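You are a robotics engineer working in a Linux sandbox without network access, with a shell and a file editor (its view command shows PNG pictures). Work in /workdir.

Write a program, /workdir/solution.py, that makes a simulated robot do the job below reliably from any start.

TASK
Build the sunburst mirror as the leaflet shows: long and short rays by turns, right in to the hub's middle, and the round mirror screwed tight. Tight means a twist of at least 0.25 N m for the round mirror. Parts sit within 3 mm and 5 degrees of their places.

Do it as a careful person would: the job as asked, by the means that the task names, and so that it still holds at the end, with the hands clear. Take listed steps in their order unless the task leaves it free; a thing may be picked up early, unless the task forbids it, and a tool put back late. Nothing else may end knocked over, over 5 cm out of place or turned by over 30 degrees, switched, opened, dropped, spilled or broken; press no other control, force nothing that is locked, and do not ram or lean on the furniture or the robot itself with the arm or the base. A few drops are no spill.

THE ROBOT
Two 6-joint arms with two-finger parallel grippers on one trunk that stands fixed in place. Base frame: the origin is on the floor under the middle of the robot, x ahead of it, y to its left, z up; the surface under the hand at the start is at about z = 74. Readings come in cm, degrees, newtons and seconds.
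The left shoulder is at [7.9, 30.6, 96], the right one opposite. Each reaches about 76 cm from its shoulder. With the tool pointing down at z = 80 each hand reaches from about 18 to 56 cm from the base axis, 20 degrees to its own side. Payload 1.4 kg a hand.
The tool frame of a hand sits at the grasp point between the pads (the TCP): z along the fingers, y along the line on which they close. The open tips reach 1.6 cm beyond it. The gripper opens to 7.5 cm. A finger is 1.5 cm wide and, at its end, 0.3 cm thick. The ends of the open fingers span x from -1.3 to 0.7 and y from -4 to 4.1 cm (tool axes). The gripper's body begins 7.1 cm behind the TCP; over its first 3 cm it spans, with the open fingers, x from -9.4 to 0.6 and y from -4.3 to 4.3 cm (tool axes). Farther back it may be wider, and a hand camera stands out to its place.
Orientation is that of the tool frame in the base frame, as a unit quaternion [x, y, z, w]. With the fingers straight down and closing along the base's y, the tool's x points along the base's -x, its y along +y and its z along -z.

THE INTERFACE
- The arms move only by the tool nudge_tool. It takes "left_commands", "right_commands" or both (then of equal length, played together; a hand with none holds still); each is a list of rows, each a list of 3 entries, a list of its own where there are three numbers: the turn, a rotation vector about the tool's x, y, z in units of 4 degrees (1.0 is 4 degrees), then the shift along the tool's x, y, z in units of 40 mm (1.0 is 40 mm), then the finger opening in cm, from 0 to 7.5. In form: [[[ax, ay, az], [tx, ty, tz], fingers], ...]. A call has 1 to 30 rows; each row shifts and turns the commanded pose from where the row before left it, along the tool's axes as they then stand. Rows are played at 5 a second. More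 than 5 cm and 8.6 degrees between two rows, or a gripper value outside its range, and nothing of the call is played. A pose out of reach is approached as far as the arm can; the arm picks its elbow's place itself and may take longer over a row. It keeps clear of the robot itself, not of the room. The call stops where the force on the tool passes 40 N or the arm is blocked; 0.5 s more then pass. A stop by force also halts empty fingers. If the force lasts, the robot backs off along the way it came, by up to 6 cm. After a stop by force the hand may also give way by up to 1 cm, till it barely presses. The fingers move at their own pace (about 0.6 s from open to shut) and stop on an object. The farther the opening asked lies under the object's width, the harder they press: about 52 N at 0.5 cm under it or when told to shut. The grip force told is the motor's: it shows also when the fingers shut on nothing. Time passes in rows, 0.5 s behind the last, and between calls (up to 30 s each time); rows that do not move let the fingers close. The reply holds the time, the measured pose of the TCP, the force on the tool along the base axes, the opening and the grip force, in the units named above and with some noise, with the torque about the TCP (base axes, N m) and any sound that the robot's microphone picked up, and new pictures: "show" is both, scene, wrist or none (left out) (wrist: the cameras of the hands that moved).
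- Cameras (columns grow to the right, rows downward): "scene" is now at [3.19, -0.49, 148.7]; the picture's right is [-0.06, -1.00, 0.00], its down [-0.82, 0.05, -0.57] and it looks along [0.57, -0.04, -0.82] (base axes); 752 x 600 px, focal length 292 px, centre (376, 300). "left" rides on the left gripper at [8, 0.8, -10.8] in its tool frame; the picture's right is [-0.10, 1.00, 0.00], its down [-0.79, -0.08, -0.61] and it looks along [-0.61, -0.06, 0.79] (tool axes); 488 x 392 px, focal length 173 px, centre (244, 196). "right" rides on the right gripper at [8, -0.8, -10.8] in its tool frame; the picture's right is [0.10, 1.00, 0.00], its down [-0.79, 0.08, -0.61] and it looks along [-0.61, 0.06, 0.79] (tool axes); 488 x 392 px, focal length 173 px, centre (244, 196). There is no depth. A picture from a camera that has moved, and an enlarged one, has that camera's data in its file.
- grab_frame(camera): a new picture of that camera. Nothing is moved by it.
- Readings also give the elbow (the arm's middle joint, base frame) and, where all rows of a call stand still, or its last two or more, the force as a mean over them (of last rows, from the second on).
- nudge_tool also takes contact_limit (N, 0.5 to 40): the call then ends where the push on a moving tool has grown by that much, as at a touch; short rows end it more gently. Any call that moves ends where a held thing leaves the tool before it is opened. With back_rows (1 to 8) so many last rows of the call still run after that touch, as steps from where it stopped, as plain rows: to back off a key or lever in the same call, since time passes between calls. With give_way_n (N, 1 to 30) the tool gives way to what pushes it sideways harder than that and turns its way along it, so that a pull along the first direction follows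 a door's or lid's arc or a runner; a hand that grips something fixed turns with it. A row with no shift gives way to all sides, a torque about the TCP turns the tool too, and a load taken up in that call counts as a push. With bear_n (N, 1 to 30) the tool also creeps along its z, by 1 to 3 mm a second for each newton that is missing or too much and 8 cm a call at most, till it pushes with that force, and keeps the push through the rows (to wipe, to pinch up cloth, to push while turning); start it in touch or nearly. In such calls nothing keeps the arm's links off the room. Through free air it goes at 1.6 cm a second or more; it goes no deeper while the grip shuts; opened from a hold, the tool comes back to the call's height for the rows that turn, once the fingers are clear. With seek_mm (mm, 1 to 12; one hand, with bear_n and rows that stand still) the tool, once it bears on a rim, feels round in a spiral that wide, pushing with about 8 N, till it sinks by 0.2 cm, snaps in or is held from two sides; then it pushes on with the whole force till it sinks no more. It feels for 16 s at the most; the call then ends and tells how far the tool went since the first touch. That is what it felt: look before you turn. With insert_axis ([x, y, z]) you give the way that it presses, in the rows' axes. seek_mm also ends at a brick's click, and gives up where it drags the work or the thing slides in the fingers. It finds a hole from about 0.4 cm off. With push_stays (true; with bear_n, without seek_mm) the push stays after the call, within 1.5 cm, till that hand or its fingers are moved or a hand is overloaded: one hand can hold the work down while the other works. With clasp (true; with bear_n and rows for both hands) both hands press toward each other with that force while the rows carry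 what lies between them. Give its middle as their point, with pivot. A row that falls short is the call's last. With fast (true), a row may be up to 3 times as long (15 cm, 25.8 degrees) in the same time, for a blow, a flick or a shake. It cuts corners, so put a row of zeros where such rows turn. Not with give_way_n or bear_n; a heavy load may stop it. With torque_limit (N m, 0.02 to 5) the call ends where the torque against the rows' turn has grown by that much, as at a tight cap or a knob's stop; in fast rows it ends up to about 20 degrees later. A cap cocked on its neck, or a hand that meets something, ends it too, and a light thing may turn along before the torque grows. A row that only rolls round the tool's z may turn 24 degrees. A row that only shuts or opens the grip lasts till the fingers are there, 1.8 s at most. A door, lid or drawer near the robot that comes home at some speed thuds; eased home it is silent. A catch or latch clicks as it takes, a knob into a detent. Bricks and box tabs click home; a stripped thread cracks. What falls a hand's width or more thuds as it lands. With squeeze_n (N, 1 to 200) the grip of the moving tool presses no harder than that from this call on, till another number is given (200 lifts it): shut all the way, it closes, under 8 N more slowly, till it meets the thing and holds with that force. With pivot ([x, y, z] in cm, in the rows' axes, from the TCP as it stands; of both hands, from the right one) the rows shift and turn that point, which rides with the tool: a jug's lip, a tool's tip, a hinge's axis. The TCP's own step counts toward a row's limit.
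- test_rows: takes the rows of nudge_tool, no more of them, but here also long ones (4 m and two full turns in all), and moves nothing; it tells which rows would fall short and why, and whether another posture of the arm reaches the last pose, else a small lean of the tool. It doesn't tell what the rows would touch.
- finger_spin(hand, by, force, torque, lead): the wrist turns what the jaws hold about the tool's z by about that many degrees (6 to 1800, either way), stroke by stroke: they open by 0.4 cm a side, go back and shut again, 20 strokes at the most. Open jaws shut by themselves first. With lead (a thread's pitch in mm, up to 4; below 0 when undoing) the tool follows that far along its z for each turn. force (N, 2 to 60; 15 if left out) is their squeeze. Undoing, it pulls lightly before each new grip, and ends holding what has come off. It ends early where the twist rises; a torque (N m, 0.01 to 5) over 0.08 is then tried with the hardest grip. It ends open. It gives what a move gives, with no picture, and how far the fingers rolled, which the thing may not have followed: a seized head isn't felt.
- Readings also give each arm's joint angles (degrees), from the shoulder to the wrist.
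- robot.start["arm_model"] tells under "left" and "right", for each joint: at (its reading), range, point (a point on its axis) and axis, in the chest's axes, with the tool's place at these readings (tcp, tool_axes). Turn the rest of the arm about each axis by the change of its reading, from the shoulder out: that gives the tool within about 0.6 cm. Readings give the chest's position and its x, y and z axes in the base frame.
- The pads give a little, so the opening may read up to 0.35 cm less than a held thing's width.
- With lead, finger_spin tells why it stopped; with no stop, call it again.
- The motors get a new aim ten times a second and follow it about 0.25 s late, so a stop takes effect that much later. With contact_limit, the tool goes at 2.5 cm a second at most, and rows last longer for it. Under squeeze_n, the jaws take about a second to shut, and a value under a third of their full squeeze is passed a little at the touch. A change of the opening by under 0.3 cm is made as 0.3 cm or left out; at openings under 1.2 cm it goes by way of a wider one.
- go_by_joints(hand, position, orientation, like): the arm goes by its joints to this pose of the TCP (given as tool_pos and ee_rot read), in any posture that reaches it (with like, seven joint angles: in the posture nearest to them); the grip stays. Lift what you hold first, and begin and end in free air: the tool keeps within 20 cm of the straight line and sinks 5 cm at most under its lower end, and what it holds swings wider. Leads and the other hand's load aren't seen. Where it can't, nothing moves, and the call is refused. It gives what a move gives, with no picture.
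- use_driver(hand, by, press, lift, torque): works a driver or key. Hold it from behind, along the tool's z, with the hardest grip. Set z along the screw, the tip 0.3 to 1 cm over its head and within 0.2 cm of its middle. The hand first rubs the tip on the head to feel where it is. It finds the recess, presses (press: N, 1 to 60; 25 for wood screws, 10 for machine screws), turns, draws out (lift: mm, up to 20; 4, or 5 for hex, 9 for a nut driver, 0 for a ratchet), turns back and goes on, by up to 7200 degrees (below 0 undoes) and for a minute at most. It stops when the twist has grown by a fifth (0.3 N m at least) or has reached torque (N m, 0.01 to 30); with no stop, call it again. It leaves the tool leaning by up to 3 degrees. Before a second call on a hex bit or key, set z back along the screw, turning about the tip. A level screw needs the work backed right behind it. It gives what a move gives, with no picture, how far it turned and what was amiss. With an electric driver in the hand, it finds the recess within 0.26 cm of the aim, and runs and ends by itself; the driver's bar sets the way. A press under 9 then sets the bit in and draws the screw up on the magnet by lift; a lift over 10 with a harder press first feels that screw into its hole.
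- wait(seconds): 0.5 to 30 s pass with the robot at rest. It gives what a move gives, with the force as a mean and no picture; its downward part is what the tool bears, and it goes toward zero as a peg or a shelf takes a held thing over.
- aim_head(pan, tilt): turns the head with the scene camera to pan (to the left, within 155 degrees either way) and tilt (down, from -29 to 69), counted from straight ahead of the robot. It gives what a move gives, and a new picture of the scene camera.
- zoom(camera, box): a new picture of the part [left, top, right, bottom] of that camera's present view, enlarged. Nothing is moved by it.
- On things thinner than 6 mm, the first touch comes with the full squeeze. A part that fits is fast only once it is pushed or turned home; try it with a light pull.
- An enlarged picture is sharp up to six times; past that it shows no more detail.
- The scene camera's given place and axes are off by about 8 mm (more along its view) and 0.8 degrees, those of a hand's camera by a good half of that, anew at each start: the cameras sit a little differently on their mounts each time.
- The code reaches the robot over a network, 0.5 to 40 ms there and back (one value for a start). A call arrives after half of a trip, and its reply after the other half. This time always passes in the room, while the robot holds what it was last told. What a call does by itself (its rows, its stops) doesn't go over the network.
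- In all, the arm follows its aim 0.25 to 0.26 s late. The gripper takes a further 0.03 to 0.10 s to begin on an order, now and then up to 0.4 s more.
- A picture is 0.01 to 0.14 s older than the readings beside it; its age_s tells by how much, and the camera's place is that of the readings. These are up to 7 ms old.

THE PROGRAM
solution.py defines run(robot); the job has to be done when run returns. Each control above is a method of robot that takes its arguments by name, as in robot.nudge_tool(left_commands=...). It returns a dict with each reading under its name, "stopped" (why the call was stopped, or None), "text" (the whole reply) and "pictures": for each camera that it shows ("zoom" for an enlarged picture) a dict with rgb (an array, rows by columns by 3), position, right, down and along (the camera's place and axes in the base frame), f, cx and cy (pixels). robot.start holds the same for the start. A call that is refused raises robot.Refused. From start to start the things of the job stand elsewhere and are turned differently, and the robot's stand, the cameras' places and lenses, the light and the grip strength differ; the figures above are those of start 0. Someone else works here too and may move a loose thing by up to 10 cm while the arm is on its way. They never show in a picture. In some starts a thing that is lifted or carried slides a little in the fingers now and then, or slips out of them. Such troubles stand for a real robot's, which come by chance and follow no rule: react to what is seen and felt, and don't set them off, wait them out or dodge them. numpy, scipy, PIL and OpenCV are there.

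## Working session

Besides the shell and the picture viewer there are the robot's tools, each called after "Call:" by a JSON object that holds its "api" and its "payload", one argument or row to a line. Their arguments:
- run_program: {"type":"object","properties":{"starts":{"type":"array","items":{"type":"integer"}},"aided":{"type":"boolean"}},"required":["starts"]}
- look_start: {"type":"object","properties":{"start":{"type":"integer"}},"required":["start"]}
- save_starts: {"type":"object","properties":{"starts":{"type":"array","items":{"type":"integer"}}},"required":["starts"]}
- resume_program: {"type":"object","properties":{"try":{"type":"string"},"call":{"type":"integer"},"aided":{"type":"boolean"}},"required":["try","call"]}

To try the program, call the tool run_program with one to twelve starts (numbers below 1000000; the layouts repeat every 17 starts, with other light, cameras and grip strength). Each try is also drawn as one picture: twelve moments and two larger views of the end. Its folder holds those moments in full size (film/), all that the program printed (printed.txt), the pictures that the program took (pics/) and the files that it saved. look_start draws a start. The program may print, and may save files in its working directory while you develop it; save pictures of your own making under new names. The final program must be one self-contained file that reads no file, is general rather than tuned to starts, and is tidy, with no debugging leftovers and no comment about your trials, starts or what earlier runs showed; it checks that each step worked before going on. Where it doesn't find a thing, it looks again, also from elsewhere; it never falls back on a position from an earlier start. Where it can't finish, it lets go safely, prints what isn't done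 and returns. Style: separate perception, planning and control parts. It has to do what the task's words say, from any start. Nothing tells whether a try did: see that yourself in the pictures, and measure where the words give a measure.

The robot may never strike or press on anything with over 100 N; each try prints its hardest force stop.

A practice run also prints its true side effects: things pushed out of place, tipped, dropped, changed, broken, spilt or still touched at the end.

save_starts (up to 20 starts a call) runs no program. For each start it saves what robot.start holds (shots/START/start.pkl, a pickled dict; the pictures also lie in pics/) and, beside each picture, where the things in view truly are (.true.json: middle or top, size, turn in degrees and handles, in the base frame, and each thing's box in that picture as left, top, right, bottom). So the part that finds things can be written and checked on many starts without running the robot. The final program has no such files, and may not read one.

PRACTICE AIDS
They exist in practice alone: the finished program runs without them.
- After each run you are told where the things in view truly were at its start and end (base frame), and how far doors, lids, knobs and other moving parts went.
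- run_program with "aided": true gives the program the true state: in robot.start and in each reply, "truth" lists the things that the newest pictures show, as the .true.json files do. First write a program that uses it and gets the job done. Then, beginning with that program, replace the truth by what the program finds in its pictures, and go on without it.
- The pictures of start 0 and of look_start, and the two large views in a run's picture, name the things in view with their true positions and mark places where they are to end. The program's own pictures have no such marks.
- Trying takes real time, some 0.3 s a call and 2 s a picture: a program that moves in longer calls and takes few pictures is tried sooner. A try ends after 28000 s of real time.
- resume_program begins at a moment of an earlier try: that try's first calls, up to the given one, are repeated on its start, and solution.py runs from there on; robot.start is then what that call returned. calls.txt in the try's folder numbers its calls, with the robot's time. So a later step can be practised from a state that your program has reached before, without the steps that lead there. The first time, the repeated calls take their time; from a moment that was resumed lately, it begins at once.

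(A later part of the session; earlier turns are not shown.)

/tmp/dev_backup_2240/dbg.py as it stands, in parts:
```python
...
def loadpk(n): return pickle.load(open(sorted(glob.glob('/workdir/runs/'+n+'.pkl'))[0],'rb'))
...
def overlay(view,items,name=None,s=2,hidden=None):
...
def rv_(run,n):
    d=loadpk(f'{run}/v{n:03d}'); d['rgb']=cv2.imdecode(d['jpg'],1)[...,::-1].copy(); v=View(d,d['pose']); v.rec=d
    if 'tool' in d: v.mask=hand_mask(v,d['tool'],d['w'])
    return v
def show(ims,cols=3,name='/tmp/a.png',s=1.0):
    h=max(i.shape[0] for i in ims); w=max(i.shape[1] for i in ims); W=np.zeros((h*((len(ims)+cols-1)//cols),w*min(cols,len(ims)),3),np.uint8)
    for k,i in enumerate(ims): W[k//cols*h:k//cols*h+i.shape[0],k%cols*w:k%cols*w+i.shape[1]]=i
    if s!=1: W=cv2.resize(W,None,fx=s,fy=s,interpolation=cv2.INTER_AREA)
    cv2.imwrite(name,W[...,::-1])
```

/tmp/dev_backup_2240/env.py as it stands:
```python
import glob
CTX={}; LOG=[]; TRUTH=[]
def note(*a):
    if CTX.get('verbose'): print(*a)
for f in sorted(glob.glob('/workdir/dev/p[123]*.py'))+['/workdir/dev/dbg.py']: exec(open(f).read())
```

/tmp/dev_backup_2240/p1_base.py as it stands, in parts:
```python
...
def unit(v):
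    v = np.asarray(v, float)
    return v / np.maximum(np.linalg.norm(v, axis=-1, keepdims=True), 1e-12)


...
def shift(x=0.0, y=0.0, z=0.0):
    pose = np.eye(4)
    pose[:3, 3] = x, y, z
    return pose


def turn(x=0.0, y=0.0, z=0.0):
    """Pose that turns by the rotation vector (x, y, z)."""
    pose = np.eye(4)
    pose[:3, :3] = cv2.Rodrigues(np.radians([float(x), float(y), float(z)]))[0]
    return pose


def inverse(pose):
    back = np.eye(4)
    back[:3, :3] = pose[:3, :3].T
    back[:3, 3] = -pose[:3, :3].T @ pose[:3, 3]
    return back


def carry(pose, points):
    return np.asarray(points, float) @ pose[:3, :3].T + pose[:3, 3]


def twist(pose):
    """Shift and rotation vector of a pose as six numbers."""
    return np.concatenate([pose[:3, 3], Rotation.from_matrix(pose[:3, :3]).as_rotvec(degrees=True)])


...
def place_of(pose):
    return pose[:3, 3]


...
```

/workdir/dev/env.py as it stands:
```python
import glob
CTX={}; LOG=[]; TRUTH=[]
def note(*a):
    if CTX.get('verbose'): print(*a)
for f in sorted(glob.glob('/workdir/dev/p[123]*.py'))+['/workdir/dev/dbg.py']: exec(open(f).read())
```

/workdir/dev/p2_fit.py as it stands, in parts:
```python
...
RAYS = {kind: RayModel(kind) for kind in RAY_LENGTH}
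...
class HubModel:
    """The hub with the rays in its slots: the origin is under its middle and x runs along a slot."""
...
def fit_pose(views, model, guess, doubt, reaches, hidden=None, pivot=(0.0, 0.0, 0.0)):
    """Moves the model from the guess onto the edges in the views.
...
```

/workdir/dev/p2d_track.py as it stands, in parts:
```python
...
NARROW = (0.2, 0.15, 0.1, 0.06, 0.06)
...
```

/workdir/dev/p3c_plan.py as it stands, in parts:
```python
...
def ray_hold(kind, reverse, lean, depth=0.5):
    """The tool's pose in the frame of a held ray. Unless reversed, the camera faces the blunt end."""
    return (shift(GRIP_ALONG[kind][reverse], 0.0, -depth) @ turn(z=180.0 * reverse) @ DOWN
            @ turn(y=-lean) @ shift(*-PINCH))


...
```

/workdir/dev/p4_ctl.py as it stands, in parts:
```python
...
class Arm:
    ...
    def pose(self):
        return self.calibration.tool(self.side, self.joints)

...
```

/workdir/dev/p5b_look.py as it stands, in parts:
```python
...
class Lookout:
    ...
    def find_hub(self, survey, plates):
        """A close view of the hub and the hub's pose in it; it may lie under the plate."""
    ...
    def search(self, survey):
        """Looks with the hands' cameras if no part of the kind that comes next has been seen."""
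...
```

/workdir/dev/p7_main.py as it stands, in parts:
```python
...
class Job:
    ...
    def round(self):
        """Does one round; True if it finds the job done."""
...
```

View /tmp/a.png

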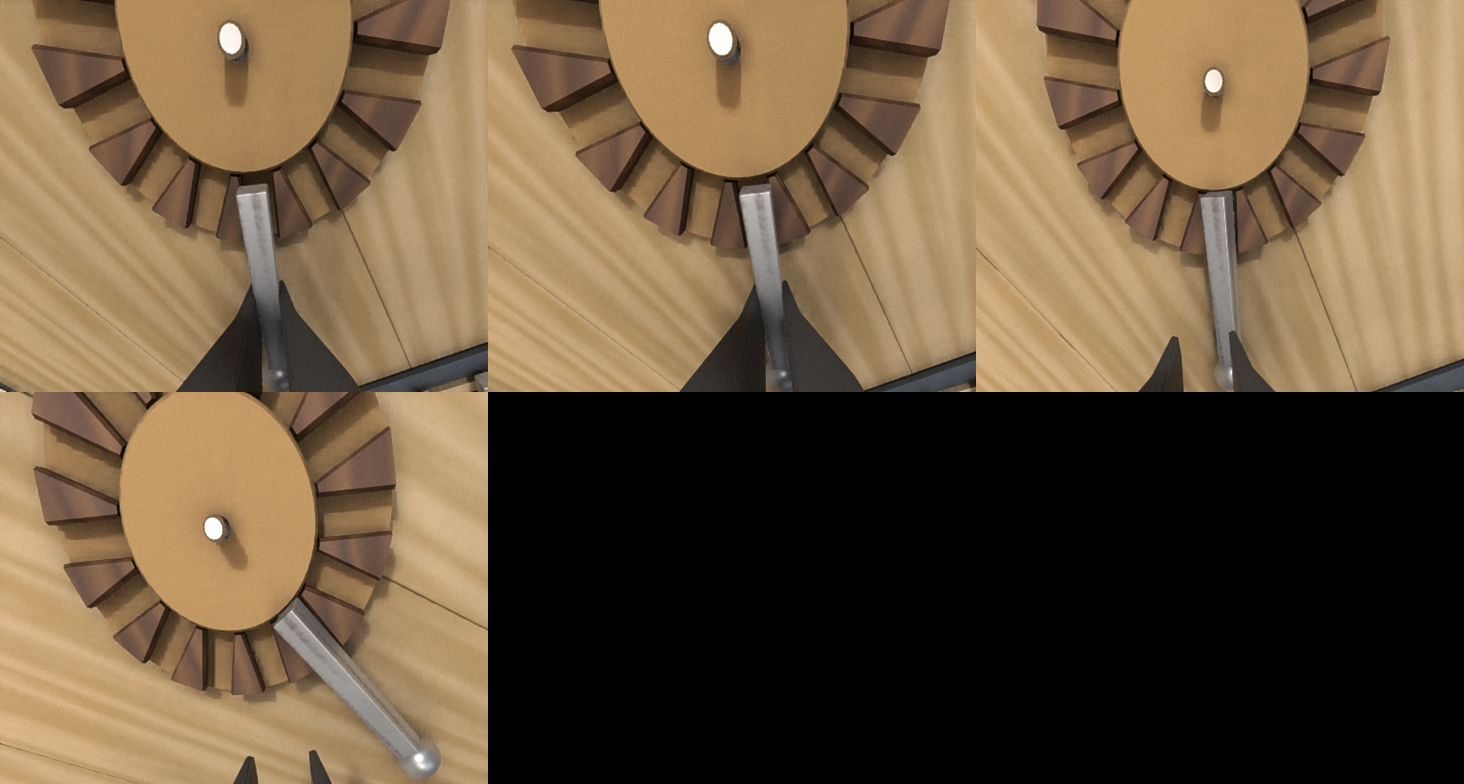

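```bash
cd /workdir/dev; sed -n 60,377p p2_fit.py
```

```text
def circle_edges(radius, height, count, shade, weight=1.0):
    out = ring(1.0, 0.0, count)
    return edge_table(ring(radius, height, count), ring(1.0, 0.0, count, 90.0), out, shade, weight)


def ball_edges(centre, radius, eye, slack, count=28):
    sight = eye - centre
    far = norm(sight)
    side = unit(np.cross(sight, [0.31, 0.95, 0.02]))
    axes = np.array([side, np.cross(sight / far, side), sight / far])
    out = ring(1.0, 0.0, count) @ axes
    near = radius * radius / far
    points = centre + near * axes[2] + out * math.sqrt(radius * radius - near * near)
    return edge_table(points, ring(1.0, 0.0, count, 90.0) @ axes, out, ANY, slack=slack)


class Prism:
    """A convex body given as a stack of quadrilaterals, sampled along its edges."""

    def __init__(self, layers, spacing, shortest=0.7):
        corners = np.concatenate(layers)
        top = len(corners) - 4
        faces = [[0, 1, 2, 3], [top, top + 1, top + 2, top + 3]]
        faces += [[k + i, k + (i + 1) % 4, k + 4 + (i + 1) % 4, k + 4 + i]
                  for k in range(0, top, 4) for i in range(4)]
        sides = {}
        for face in faces:
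            quad = corners[face]
            normal = unit(np.cross(quad[2] - quad[0], quad[3] - quad[1]))
            normal *= np.sign(normal @ (quad.mean(0) - corners.mean(0)))
            for i in range(4):
                sides.setdefault(tuple(sorted((face[i], face[i - 1]))), []).append(normal)
        rows = []
        for (a, b), normals in sides.items():
            run = corners[b] - corners[a]
            if norm(run) >= shortest:
                count = max(3, round(norm(run) / spacing))
                for t in np.linspace(0.17, norm(run) - 0.17, count) / norm(run):
                    rows.append(np.r_[corners[a] + t * run, unit(run), normals[0], normals[1]])
        self.rows = np.array(rows)

    def repeated(self, poses):
        rows = self.rows.reshape(-1, 4, 3)
        self.rows = np.concatenate([rows @ p[:3, :3].T for p in poses]).reshape(-1, 12)
        return self

    def edges(self, eye, shade, crease_weight=0.0):
        points, along, first, second = np.split(self.rows, 4, 1)
        sight = unit(eye - points)
        a, b = (sight * first).sum(1), (sight * second).sum(1)
        rim = (a > 0) != (b > 0)
        table = [edge_table(points[rim], along[rim], (first + second)[rim], shade)]
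        crease = (a > 0.12) & (b > 0.12)
        if crease_weight:
            table.append(edge_table(points[crease], along[crease], (first - second)[crease], ANY, crease_weight))
        return np.concatenate(table)


def hidden_by_box(points, eye, low, high):
    """Which points lie behind or in the box from low to high, as seen from the eye."""
    run = eye - points
    run = np.where(np.abs(run) < 1e-9, 1e-9, run)
    a, b = (np.asarray(low) - points) / run, (np.asarray(high) - points) / run
    enter, leave = np.minimum(a, b).max(1), np.maximum(a, b).min(1)
    return (enter < leave) & (leave > 0) & (enter < 1)


def hidden_by_disc(points, eye, radius, height):
    run = eye - points
    cross = points + run * ((height - points[:, 2]) / run[:, 2])[:, None]
    return (points[:, 2] < height - 0.01) & (np.hypot(cross[:, 0], cross[:, 1]) < radius)


def hidden_by_ball(points, eye, centre, radius):
    sight = unit(eye - points)
    reach = np.maximum(((centre - points) * sight).sum(1), 0.0)
    return np.linalg.norm(points + sight * reach[:, None] - centre, axis=1) < radius


def slot_pose(slot):
    """Pose, in the hub's frame, of a ray that sits right in this slot."""
    return turn(z=slot * SLOT_STEP) @ shift(BOSS_RADIUS, 0.0, SLOT_FLOOR + BAR_HALF)


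class RayModel:
    """A ray: the origin is the middle of its blunt end and x runs to the ball."""

    def __init__(self, kind):
        self.length = RAY_LENGTH[kind]
        self.bar_length = self.length - 2 * BALL + 0.2
        self.ball = np.array([self.length - BALL, 0.0, 0.0])
        self.balance = np.array([0.58 * self.length, 0.0, 0.0])
        square = np.array([[0, -1, -1], [0, 1, -1], [0, 1, 1], [0, -1, 1]]) * BAR_HALF
        bevel, self.ball_radius, self.ball_slack = RAY_LOOKS[kind]
        face = square * (1.0 - bevel / BAR_HALF)
        self.bar = Prism([face, face + [self.bar_length, 0, 0]], 0.3)
        self.bulk = np.array([[x, 0.0, 0.0, 0.7, BAR_HALF] for x in np.arange(0.5, self.bar_length, 0.6)]
                             + [[*self.ball, BALL, BALL]])
        self.hull = np.concatenate([square + [x, 0, 0] for x in np.arange(0.0, self.bar_length, 1.5)]
                                   + [self.ball + BALL * np.r_[ring(1.0, 0.0, 6), [[0, 0, -1]]]])

    def hides(self, points, eye, margin=0.05):
        half = BAR_HALF + margin
        return (hidden_by_box(points, eye, [-margin, -half, -half], [self.bar_length, half, half])
                | hidden_by_ball(points, eye, self.ball, BALL + margin))

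    def edges(self, eye):
        bar = self.bar.edges(eye, ANY, 0.4)
        end = bar[:, 0] < 1e-6
        bar[end, 10] = np.where(bar[end, 2] > BAR_HALF - 0.05, 4.0, 1.0)
        bar = bar[~hidden_by_ball(bar[:, :3], eye, self.ball, BALL)]
        ball = ball_edges(self.ball, self.ball_radius, eye, self.ball_slack)
        half = BAR_HALF + 0.1
        ball = ball[~hidden_by_box(ball[:, :3], eye, [0, -half, -half], [self.bar_length + 0.1, half, half])]
        return np.concatenate([bar, ball])


RAYS = {kind: RayModel(kind) for kind in RAY_LENGTH}


def tooth_layer(height, half_gap):
    half = SLOT_STEP / 2
    spread = [(r, s * (r * sind(half) - half_gap) / cosd(half)) for r, s in ((3.9, -1), (6.7, -1), (6.7, 1), (3.9, 1))]
    return np.array([[x, y, height] for x, y in spread])


class DiscModel:
    """A round part: the origin is under its middle, the outline gives its height over the radius."""

    def __init__(self, outline, circles):
        self.radii, self.heights = np.transpose(outline)
        self.radius, self.height = self.radii.max(), self.heights.max()
        self.balance = np.array([0.0, 0.0, 0.6 * self.height])
        self.bulk = np.array([[0.0, 0.0, 0.0, self.radius, self.height]])
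        self.hull = np.concatenate([ring(self.radius, 0.0, 16), ring(self.radius / 2, 0.0, 8)])
        self.table = np.concatenate([circle_edges(r, z, max(20, round(14 * r)), ANY, w) for r, z, w in circles])

    def hides(self, points, eye, margin=0.05):
        hidden, run = np.zeros(len(points), bool), eye - points
        for level in np.linspace(0.0, self.height, 8):
            cross = points + run * ((level - points[:, 2]) / run[:, 2])[:, None]
            radius = np.hypot(cross[:, 0], cross[:, 1])
            solid = (radius < self.radius + margin) & (level < np.interp(radius, self.radii, self.heights) + 0.01)
            hidden |= solid & (level > points[:, 2] + 0.05)
        return hidden

    def edges(self, eye):
        return self.table[~self.hides(self.table[:, :3], eye, 0.0)]


PLATE = DiscModel([(0.0, PLATE_FLOOR), (5.59, PLATE_FLOOR), (5.6, 1.4), (6.6, 1.4)],
                  [(6.6, 1.4, 1.0), (5.6, 1.4, 1.0), (5.58, PLATE_FLOOR, 0.5), (6.6, 0.0, 0.5), (0.55, PLATE_FLOOR, 2.0)])
MIRROR = DiscModel([(0.0, 1.54), (2.82, 1.54), (2.9, 1.4)], [(2.9, 1.4, 0.7), (2.55, 1.54, 1.5), (2.9, 0.0, 1.0)])


class HubModel:
    """The hub with the rays in its slots: the origin is under its middle and x runs along a slot."""

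    teeth = Prism([tooth_layer(SLOT_FLOOR, SLOT_HALF), tooth_layer(TOOTH_TOP - 0.17, SLOT_HALF),
                   tooth_layer(TOOTH_TOP, SLOT_HALF + 0.116)], 0.45
                  ).repeated([turn(z=(k + 0.5) * SLOT_STEP) for k in range(SLOTS)])

    bulk = np.array([[0.0, 0.0, 0.0, HUB_RADIUS, BOSS_TOP], [0.0, 0.0, 0.0, 0.5, STUD_TOP]])
    hull = ring(HUB_RADIUS, 0.0, 16)

    def __init__(self, filled=None):
        self.filled = filled or {}

    def edges(self, eye):
        teeth = self.teeth.edges(eye, DARK)
        teeth = teeth[~hidden_by_disc(teeth[:, :3], eye, BOSS_RADIUS + 0.05, BOSS_TOP)]
        side = unit([-eye[1], eye[0], 0.0])
        shaft = np.outer(np.linspace(2.1, 3.1, 5), [0, 0, 1])
        stud = [edge_table(shaft + 0.39 * out, [0, 0, 1], out, ANY, 0.5, 0.03) for out in (side, -side)]
        table = np.concatenate([teeth, circle_edges(3.66, BOSS_TOP, 56, BRIGHT, 0.5)] + stud)
        owner = np.full(len(table), -1)
        for slot, kind in self.filled.items():
            pose = slot_pose(slot)
            ray = RAYS[kind].edges(carry(inverse(pose), eye))
            outside = np.maximum(ray[:, :1] - (HUB_RADIUS - BOSS_RADIUS), 0.0)
            slack = 0.025 + 0.01 * outside + 0.08 * (np.abs(ray[:, 3:4]) < 0.999)
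            keep = (ray[:, 0] > 0.4) & ((outside[:, 0] > 0.5) | (ray[:, 2] > 0))
            ray = edge_table(carry(pose, ray[:, :3]), ray[:, 3:6] @ pose[:3, :3].T, ray[:, 6:9] @ pose[:3, :3].T,
                             ANY, ray[:, 10:11] * np.where(outside > 0, 0.35, 0.7), slack)[keep]
            table, owner = np.concatenate([table, ray]), np.r_[owner, np.full(len(ray), slot)]
        for slot, kind in self.filled.items():
            keep = (owner == slot) | ~shadow_of(RAYS[kind], slot_pose(slot))(table[:, :3], eye)
            table, owner = table[keep], owner[keep]
        return table


MODELS = dict(RAYS, hub=HubModel(), plate=PLATE, mirror=MIRROR)


def shadow_of(model, pose):
    """A test for the points that the part at this pose hides from an eye."""
    back = inverse(pose)
    return lambda points, eye: model.hides(carry(back, points), carry(back, eye), 0.12)


def shadows_of(parts):
    """A test for the points that any of the parts hides from an eye."""
    tests = [shadow_of(part.model, part.pose) for part in parts]
    return lambda points, eye: np.any([np.zeros(len(points), bool)] + [test(points, eye) for test in tests], 0)


def find_edges(view, pixels, normals, shade, reach):
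    """Searches along each normal for the edge; gives its offset in pixels and its contrast."""
    step = 0.5 if reach < 12 else 1.0
    count = int(reach / step) + 3
    offsets = np.arange(-count, count + 1) * step
    line = pixels[:, None] + normals[:, None] * offsets[:, None]
    side = (normals[:, ::-1] * [1.2, -1.2])[:, None]
    colour = (view.colours(line) + view.colours(line + side) + view.colours(line - side)) / 3
    change = colour[:, 4:] - colour[:, :-4]
    level = cv2.blur(colour.mean(2), (11, 1))[:, 2:-2] + 25.0
    light = change.mean(2)
    tint = change - colour[:, 2:-2] * (light / (colour[:, 2:-2].mean(2) + 5.0))[..., None]
    free = np.sqrt(light ** 2 + 1.5 * (tint ** 2).sum(2))
    strength = np.where(shade[:, None] == ANY, free, light * shade[:, None])
    offsets = offsets[2:-2]
    peak = (strength[:, 1:-1] >= strength[:, :-2]) & (strength[:, 1:-1] > strength[:, 2:])
    merit = np.sqrt(np.maximum(strength / level, 0)) * np.exp(-0.7 * (offsets / reach) ** 2)
    best = (merit[:, 1:-1] * peak).argmax(1) + 1
    rows = np.arange(len(pixels))
    before, top, after = (strength[rows, best + k] for k in (-1, 0, 1))
    fine = np.clip(0.5 * (after - before) / np.maximum(2 * top - before - after, 1e-6), -0.5, 0.5)
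    return offsets[best] + fine * step, top / level[rows, best] * peak[rows, best - 1]


class Fit:
    """A fitted pose, the share of edge points that were found, and its uncertainty."""

    def __init__(self, pose, support, count, spread):
        self.pose, self.support, self.count, self.spread = pose, support, count, spread


def edge_terms(view, model, pose, reach, hidden):
    """Linearised edge errors in cm for small moves of the model along its own axes."""
    eye = carry(inverse(pose), view.eye)
    table = model.edges(eye)
    points = carry(pose, table[:, :3])
    pixels = view.project(points)
    keep = view.shows(pixels, 4.0)
    if hidden is not None:
        keep &= ~hidden(points, view.eye)
    if keep.sum() < 3:
        return None
    table, points, pixels = table[keep], points[keep], pixels[keep]
    across = unit(np.cross(table[:, 3:6], table[:, :3] - eye))
    across *= np.where((across * table[:, 6:9]).sum(1) < 0, -1.0, 1.0)[:, None]
    along = unit(view.project(points + 0.01 * table[:, 3:6] @ pose[:3, :3].T) - pixels)
    normals = along[:, ::-1] * [1, -1]
    scale = ((view.project(points + 0.01 * across @ pose[:3, :3].T) - pixels) * normals).sum(1) / 0.01
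    normals *= np.sign(scale)[:, None]
    scale = np.maximum(np.abs(scale), 1e-3)
    offset, contrast = find_edges(view, pixels, normals, table[:, 9], max(2.0, reach * np.median(scale)))
    slope = np.hstack([across, np.radians(np.cross(table[:, :3], across))])
    clear = np.clip((contrast - 0.03) / 0.07, 0.0, 1.0)
    return slope, offset / scale, clear, np.hypot(0.35 / scale, table[:, 11]), table[:, 10]


def fit_pose(views, model, guess, doubt, reaches, hidden=None, pivot=(0.0, 0.0, 0.0)):
    """Moves the model from the guess onto the edges in the views.

    doubt: how far the guess may be off along and about its axes, taken at the pivot.
    reaches: how far edges are sought in each round.
    """
    pose, centre = guess, shift(*pivot)
    prior = np.diag(1.0 / np.square(doubt))
    for reach in reaches:
        terms = [t for t in (edge_terms(v, model, pose, reach, hidden) for v in views) if t]
        if not terms:
            return Fit(guess, 0.0, 0, np.array(doubt, float))
        slope, error, clear, noise, weight = (np.concatenate(part) for part in zip(*terms))
        slope[:, 3:] -= np.radians(np.cross(pivot, slope[:, :3]))
        drift = twist(inverse(guess @ centre) @ pose @ centre)
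        move = np.zeros(6)
        for width in (0.7, 0.45, 0.3, 0.2, 0.2):
            sigma = np.maximum(noise * 1.5, reach * width)
            trust = clear * weight / (1 + ((error - slope @ move) / sigma) ** 2) ** 2
            gain = trust / (4.0 * np.maximum(noise, 0.1 * reach) ** 2)
            normal = slope.T @ (slope * gain[:, None]) + prior
            move = np.linalg.solve(normal, slope.T @ (gain * error) - prior @ drift)
        pose = pose @ centre @ from_twist(move) @ inverse(centre)
    found = (np.abs(error - slope @ move) < 2.5 * noise) & (clear > 0.15)
    return Fit(pose, float(np.average(found, weights=weight)), int(found.sum()), np.sqrt(np.diag(np.linalg.inv(normal))))


def best_fit(view, model, guesses, doubt, reaches, hidden=None, pivot=(0.0, 0.0, 0.0), enough=1.0):
    """The best of the fits from these guesses, or the first with enough support."""
    fits = []
    for guess in guesses:
        fits.append(fit_pose([view], model, guess, doubt, reaches, hidden, pivot))
        if fits[-1].support > enough and fits[-1].count >= 25:
            break
    return max(fits, key=lambda fit: fit.support * min(fit.count, 25))


def moves_about(pivot, along, across, yaws):
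    """All small moves in the level that are made up of these shifts and turns about the pivot."""
    turns = np.array([shift(*pivot) @ turn(z=yaw) @ inverse(shift(*pivot)) for yaw in yaws])
    return np.concatenate([shift(x, y) @ turns for x in along for y in across])


def scan(view, model, guess, moves, step):
    """The guess after the move that brings most of the model's edges onto edges, weak or strong."""
    table = model.edges(carry(inverse(guess), view.eye))
    points = carry(guess, table[:, :3])
    along = view.project(points + step * table[:, 3:6] @ guess[:3, :3].T) - view.project(points)
    normals = unit(along[:, ::-1] * [1, -1]) * max(1.0, 0.6 * step * view.f / norm(view.eye - place_of(guess)))
    poses = guess @ moves
    pixels = view.project(table[:, :3] @ poses[:, :3, :3].transpose(0, 2, 1) + poses[:, None, :3, 3])
    inner, outer = view.colours(pixels - normals), view.colours(pixels + normals)
    contrast = np.linalg.norm(inner - outer, axis=2) / (inner.mean(2) + outer.mean(2) + 50.0)
    return poses[((contrast / (contrast + 0.08) * view.shows(pixels)) @ table[:, 10]).argmax()]
```

```bash
cd /workdir/dev; cat > t50.py <<'E'
exec(open('/workdir/dev/env.py').read())
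import re
def vec(s): return [np.array(x.split(),float) for x in re.findall(r'\[([-\d\s.e+]+)\]',s.split('] ',1)[1])]
for run in ['037_start6','037_start7','037_start4','037_start14']:
    L=open(f'/workdir/runs/{run}/notes.txt').read().splitlines(); print(run)
    for i,l in enumerate(L):
        if '   see [' in l and 'pitch' in l: see=l
        if re.search(r'\] (long|short) \[',l): pk=l
        if '] SLOT' in l: H=[]
        if '   held [' in l: H.append(vec(l)[0])
        if '      in [' in l:
            n=int(re.search(r' v(\d+)',l)[1]); w=loadpk(f'{run}/v{n:03d}')['w']; e=vec(L[i+1])[0] if ' end [' in L[i+1] else np.zeros(6)
            print(n,pk.split('] ')[1][0],re.search(r"\(.*\)",pk)[0],'w %.2f'%w,'seez %.2f'%vec(see)[0][2],see.split('dz')[-1],'h0',H[0][[0,2,4]],'hl',H[-1][[0,2,4]],'in z %.2f end z %.2f'%(vec(l)[0][2],e[2]))
    if run=='037_start7': break
E
python t50.py
```

```text
037_start6
65 l ('left', False, 0.0) w 1.10 seez -0.30  -0.19 h0 [ 0.07 -0.01  0.72] hl [-0.    0.    0.65] in z 0.42 end z 0.47
81 l ('left', False, 0.0) w 1.10 seez -0.86  -1.07 h0 [0.18 0.9  6.28] hl [-0.05  0.13  0.33] in z 0.28 end z 0.45
98 l ('right', False, 21.0) w 1.10 seez 0.20  -0.05 h0 [-0.26  0.11  0.86] hl [-0.06  0.06  0.35] in z 0.16 end z 0.17
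105 l ('left', False, 0.0) w 1.10 seez -0.41  -0.25 h0 [ 0.01 -0.03  4.06] hl [-0.   -0.01 -0.05] in z 0.14 end z -0.13
115 l ('left', False, 0.0) w 1.10 seez 0.19  0.16 h0 [-0.01 -0.41  1.76] hl [ 0.03  0.01 -3.15] in z -0.25 end z 0.03
121 l ('left', False, 8.0) w 1.10 seez 0.01  0.04 h0 [-0.24 -0.02  0.41] hl [-0.01  0.    0.16] in z 0.31 end z 0.04
127 l ('left', False, 8.0) w 1.10 seez 0.07  0.07 h0 [-0.2   0.02  0.3 ] hl [ 0.02 -0.04 -0.08] in z 0.30 end z 0.02
136 l ('left', False, 15.0) w 1.10 seez -0.13  -0.10 h0 [-0.07  0.04  0.38] hl [-0.03  0.07 -0.39] in z 0.19 end z 0.09
144 l ('left', True, 0.0) w 1.10 seez -0.08  -0.10 h0 [-0.13  0.09  0.61] hl [-0.05 -0.02  0.09] in z 0.01 end z 0.12
155 s ('right', False, 0.0) w 1.10 seez -0.28  -0.33 h0 [-0.    0.04 -0.04] hl [ 0.   -0.02 -0.26] in z 0.05 end z 0.31
160 s ('right', False, 8.0) w 1.10 seez -0.02  -0.15 h0 [ 0.09 -0.06 -0.49] hl [ 0.03 -0.04 -0.59] in z 0.17 end z 0.14
165 s ('left', False, 8.0) w 1.10 seez -0.05  -0.16 h0 [-0.06 -0.07 -0.57] hl [ 0.01 -0.04 -0.72] in z 0.10 end z 0.09
170 s ('left', False, 15.0) w 1.10 seez -0.13  -0.06 h0 [-0.07 -0.03 -0.26] hl [ 0.05 -0.08 -0.32] in z 0.07 end z 0.10
195 s ('right', False, 21.0) w 1.07 seez -0.10  -0.17 h0 [ 0.12 -0.03  0.4 ] hl [-0.01  0.02  0.02] in z 0.22 end z 0.18
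201 s ('right', True, 0.0) w 1.10 seez -0.01  -0.02 h0 [-0.33 -0.29 -1.84] hl [0.03 0.04 0.25] in z 0.09 end z 0.14
245 s ('left', False, 0.0) w 1.10 seez -0.33  -0.37 h0 [-0.1   0.   -0.54] hl [-0.03  0.07 -0.08] in z 0.21 end z -0.02
254 s ('right', True, -10.0) w 1.10 seez -0.39  -0.41 h0 [-0.04  0.06  0.08] hl [-0.02  0.06  0.33] in z -0.00 end z 0.52
037_start7
66 l ('left', False, 0.0) w 1.08 seez -0.09  -0.11 h0 [0.07 0.14 0.64] hl [0.05 0.1  1.61] in z 0.09 end z -0.16
73 l ('left', False, 0.0) w 1.08 seez -0.20  -0.16 h0 [-0.2   0.11  0.36] hl [ 0.   -0.01  0.06] in z 0.10 end z -0.05
79 l ('left', True, 0.0) w 1.08 seez -0.09  -0.08 h0 [-0.02  0.06 -0.13] hl [0.01 0.01 0.08] in z 0.04 end z 0.04
89 l ('left', True, 0.0) w 1.08 seez -0.10  -0.10 h0 [-0.11  0.01  0.17] hl [-0.01  0.03  0.32] in z -0.03 end z 0.02
95 l ('left', True, 0.0) w 1.08 seez -0.11  -0.11 h0 [ 0.02  0.   -0.21] hl [-0.01  0.05  0.38] in z 0.17 end z 0.08
103 l ('right', False, 21.0) w 1.08 seez 0.20  0.25 h0 [-0.04  0.02  0.65] hl [-0.12  0.11  0.56] in z 0.35 end z 0.15
116 l ('right', False, 21.0) w 1.08 seez 0.62  0.53 h0 [ 0.15  0.   -0.05] hl [-0.1  -0.02 -0.18] in z 0.19 end z 0.38
130 s ('right', False, 0.0) w 1.08 seez -0.20  -0.27 h0 [ 0.04 -0.05 -0.63] hl [-0.   -0.01 -0.54] in z -0.06 end z 0.06
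147 s ('right', False, 0.0) w 1.08 seez -0.28  -0.32 h0 [ 0.03 -0.02 -0.58] hl [ 0.01 -0.05 -0.79] in z 0.07 end z 0.09
154 s ('right', False, 8.0) w 1.08 seez -0.14  -0.14 h0 [-0.08 -0.17 -0.76] hl [0.09 0.05 0.54] in z 0.27 end z 0.22
161 s ('right', True, 0.0) w 1.08 seez -0.06  -0.14 h0 [ 0.08 -0.1  -0.84] hl [-0.01  0.05  0.43] in z 0.32 end z 0.28
188 s ('right', True, 0.0) w 1.08 seez -0.33  -0.32 h0 [0.1  0.08 0.43] hl [-0.07  0.03  0.17] in z 0.02 end z 0.21
195 s ('right', True, -10.0) w 1.08 seez -0.07  -0.16 h0 [ 0.03 -0.28 -4.88] hl [0.01 0.08 0.54] in z 0.33 end z 0.33
208 s ('right', False, 15.0) w 1.08 seez -0.34  -0.34 h0 [-0.15  0.01 -0.73] hl [0.06 0.09 0.69] in z -0.01 end z -0.05
```

```bash
cd /workdir/dev; cat > t51.py <<'E'
exec(open('/workdir/dev/env.py').read())
ims=[]
for n in (62,63,64,65,79,80,81,96,97,98,104,105):
    v=rv_('037_start6',n); T=v.rec['truth']; h=[t for t in T if 'hub' in t['name']][0]
    tool=v.rec['tool']
    hubs=[find_hub(v,shift(36,7.15,74)@turn(z=-10.9),1.0,{},0.4)]
    lean={96:21,97:21,98:21}.get(n,0)
    held=inverse(ray_hold('long',False,lean))
    out=[]
    for dz in (-0.4,0,0.4,0.8):
        g=tool@held; s=unit(v.eye-place_of(g)); g=shift(*s*dz/s[2])@g
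        f=fit_pose([v],RAYS['long'],g,[1,0.3,1,0.5,3,0.5],(0.3,)+NARROW)
        out.append((twist(inverse(tool@held)@f.pose)[[0,2,4]],round(f.support,2)))
    hb=hubs[0]
    print(n,'hub z %.2f'%(hb.pose[2,3]-74) if hb else None,'spread',f.spread[[0,2,4]],*out, 'z over floor %.2f'%(carry(inverse(hb.pose),place_of(f.pose))[2]-1.2) if hb else '')
    if n in (64,65,81,98): ims.append(overlay(v,[(RAYS['long'],f.pose),(HubModel(),hb.pose)],s=3)[450:1176,450:1100])
show(ims,4,s=0.7)
E
python t51.py
```

```text
62 hub z -0.03 spread [0.04 0.14 0.69] (array([ 0.14, -0.45,  2.77]), 0.91) (array([ 0.13, -0.4 ,  2.49]), 0.94) (array([ 0.13, -0.38,  2.43]), 0.92) (array([ 0.12, -0.37,  2.45]), 0.92) z over floor 2.00
63 hub z 0.03 spread [0.04 0.14 0.64] (array([ 0.12, -0.35,  2.58]), 0.92) (array([ 0.09, -0.25,  2.16]), 0.9) (array([ 0.09, -0.24,  2.17]), 0.9) (array([ 0.09, -0.22,  2.19]), 0.9) z over floor 0.77
64 hub z 0.06 spread [0.04 0.16 0.82] (array([ 0.09, -0.21,  1.94]), 0.89) (array([ 0.08, -0.2 ,  1.98]), 0.89) (array([ 0.08, -0.18,  2.02]), 0.89) (array([ 0.07, -0.16,  2.06]), 0.89) z over floor 0.87
65 hub z -0.03 spread [0.04 0.14 0.72] (array([ 0.09, -0.22,  2.56]), 0.9) (array([ 0.08, -0.18,  2.54]), 0.89) (array([ 0.07, -0.13,  2.18]), 0.87) (array([ 0.08, -0.18,  2.59]), 0.89) z over floor 0.28
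79 hub z 0.02 spread [0.04 0.15 0.74] (array([-0.14,  0.66, -0.63]), 0.88) (array([-0.15,  0.68, -0.53]), 0.88) (array([-0.16,  0.72, -0.37]), 0.88) (array([-0.17,  0.74, -0.26]), 0.87) z over floor 0.87
80 hub z 0.00 spread [0.05 0.17 0.87] (array([-0.16,  0.66,  1.09]), 0.85) (array([-0.18,  0.7 ,  1.31]), 0.85) (array([-0.18,  0.73,  1.41]), 0.85) (array([-0.17,  0.77, -0.27]), 0.85) z over floor 0.86
81 hub z -0.11 spread [0.05 0.18 0.89] (array([-0.13,  0.63, -1.88]), 0.69) (array([-0.26,  1.07,  0.76]), 0.8) (array([-0.26,  1.08,  0.26]), 0.8) (array([-0.28,  1.14,  1.4 ]), 0.83) z over floor 0.38
96 hub z 0.12 spread [0.08 0.09 0.45] (array([-0.31,  0.07,  0.95]), 0.95) (array([-0.35,  0.11,  1.09]), 0.98) (array([-0.44,  0.24, -1.18]), 0.88) (array([-0.51,  0.32, -1.8 ]), 0.88) z over floor 1.25
97 hub z 0.15 spread [0.08 0.1  0.4 ] (array([-0.3 ,  0.06,  0.92]), 0.98) (array([-0.34,  0.1 ,  1.06]), 0.97) (array([-0.38,  0.16, -0.24]), 0.93) (array([-0.54,  0.37, -2.82]), 0.85) z over floor 1.30
98 hub z 0.03 spread [0.11 0.12 0.5 ] (array([-0.43,  0.19,  1.36]), 0.88) (array([-0.41,  0.2 , -1.47]), 0.88) (array([-0.43,  0.21, -1.41]), 0.88) (array([-0.45,  0.24, -1.31]), 0.88) z over floor 0.26
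104 hub z -0.05 spread [0.04 0.14 0.65] (array([-0.12,  0.7 ,  2.69]), 0.88) (array([-0.12,  0.72,  2.74]), 0.88) (array([-0.13,  0.74,  2.82]), 0.88) (array([-0.13,  0.75,  2.9 ]), 0.88) z over floor 1.77
105 hub z -0.14 spread [0.04 0.13 0.59] (array([-0.11,  0.65,  2.47]), 0.96) (array([-0.12,  0.67,  2.52]), 0.96) (array([-0.12,  0.68,  2.6 ]), 0.96) (array([-0.13,  0.71,  2.69]), 0.96) z over floor 0.83
```

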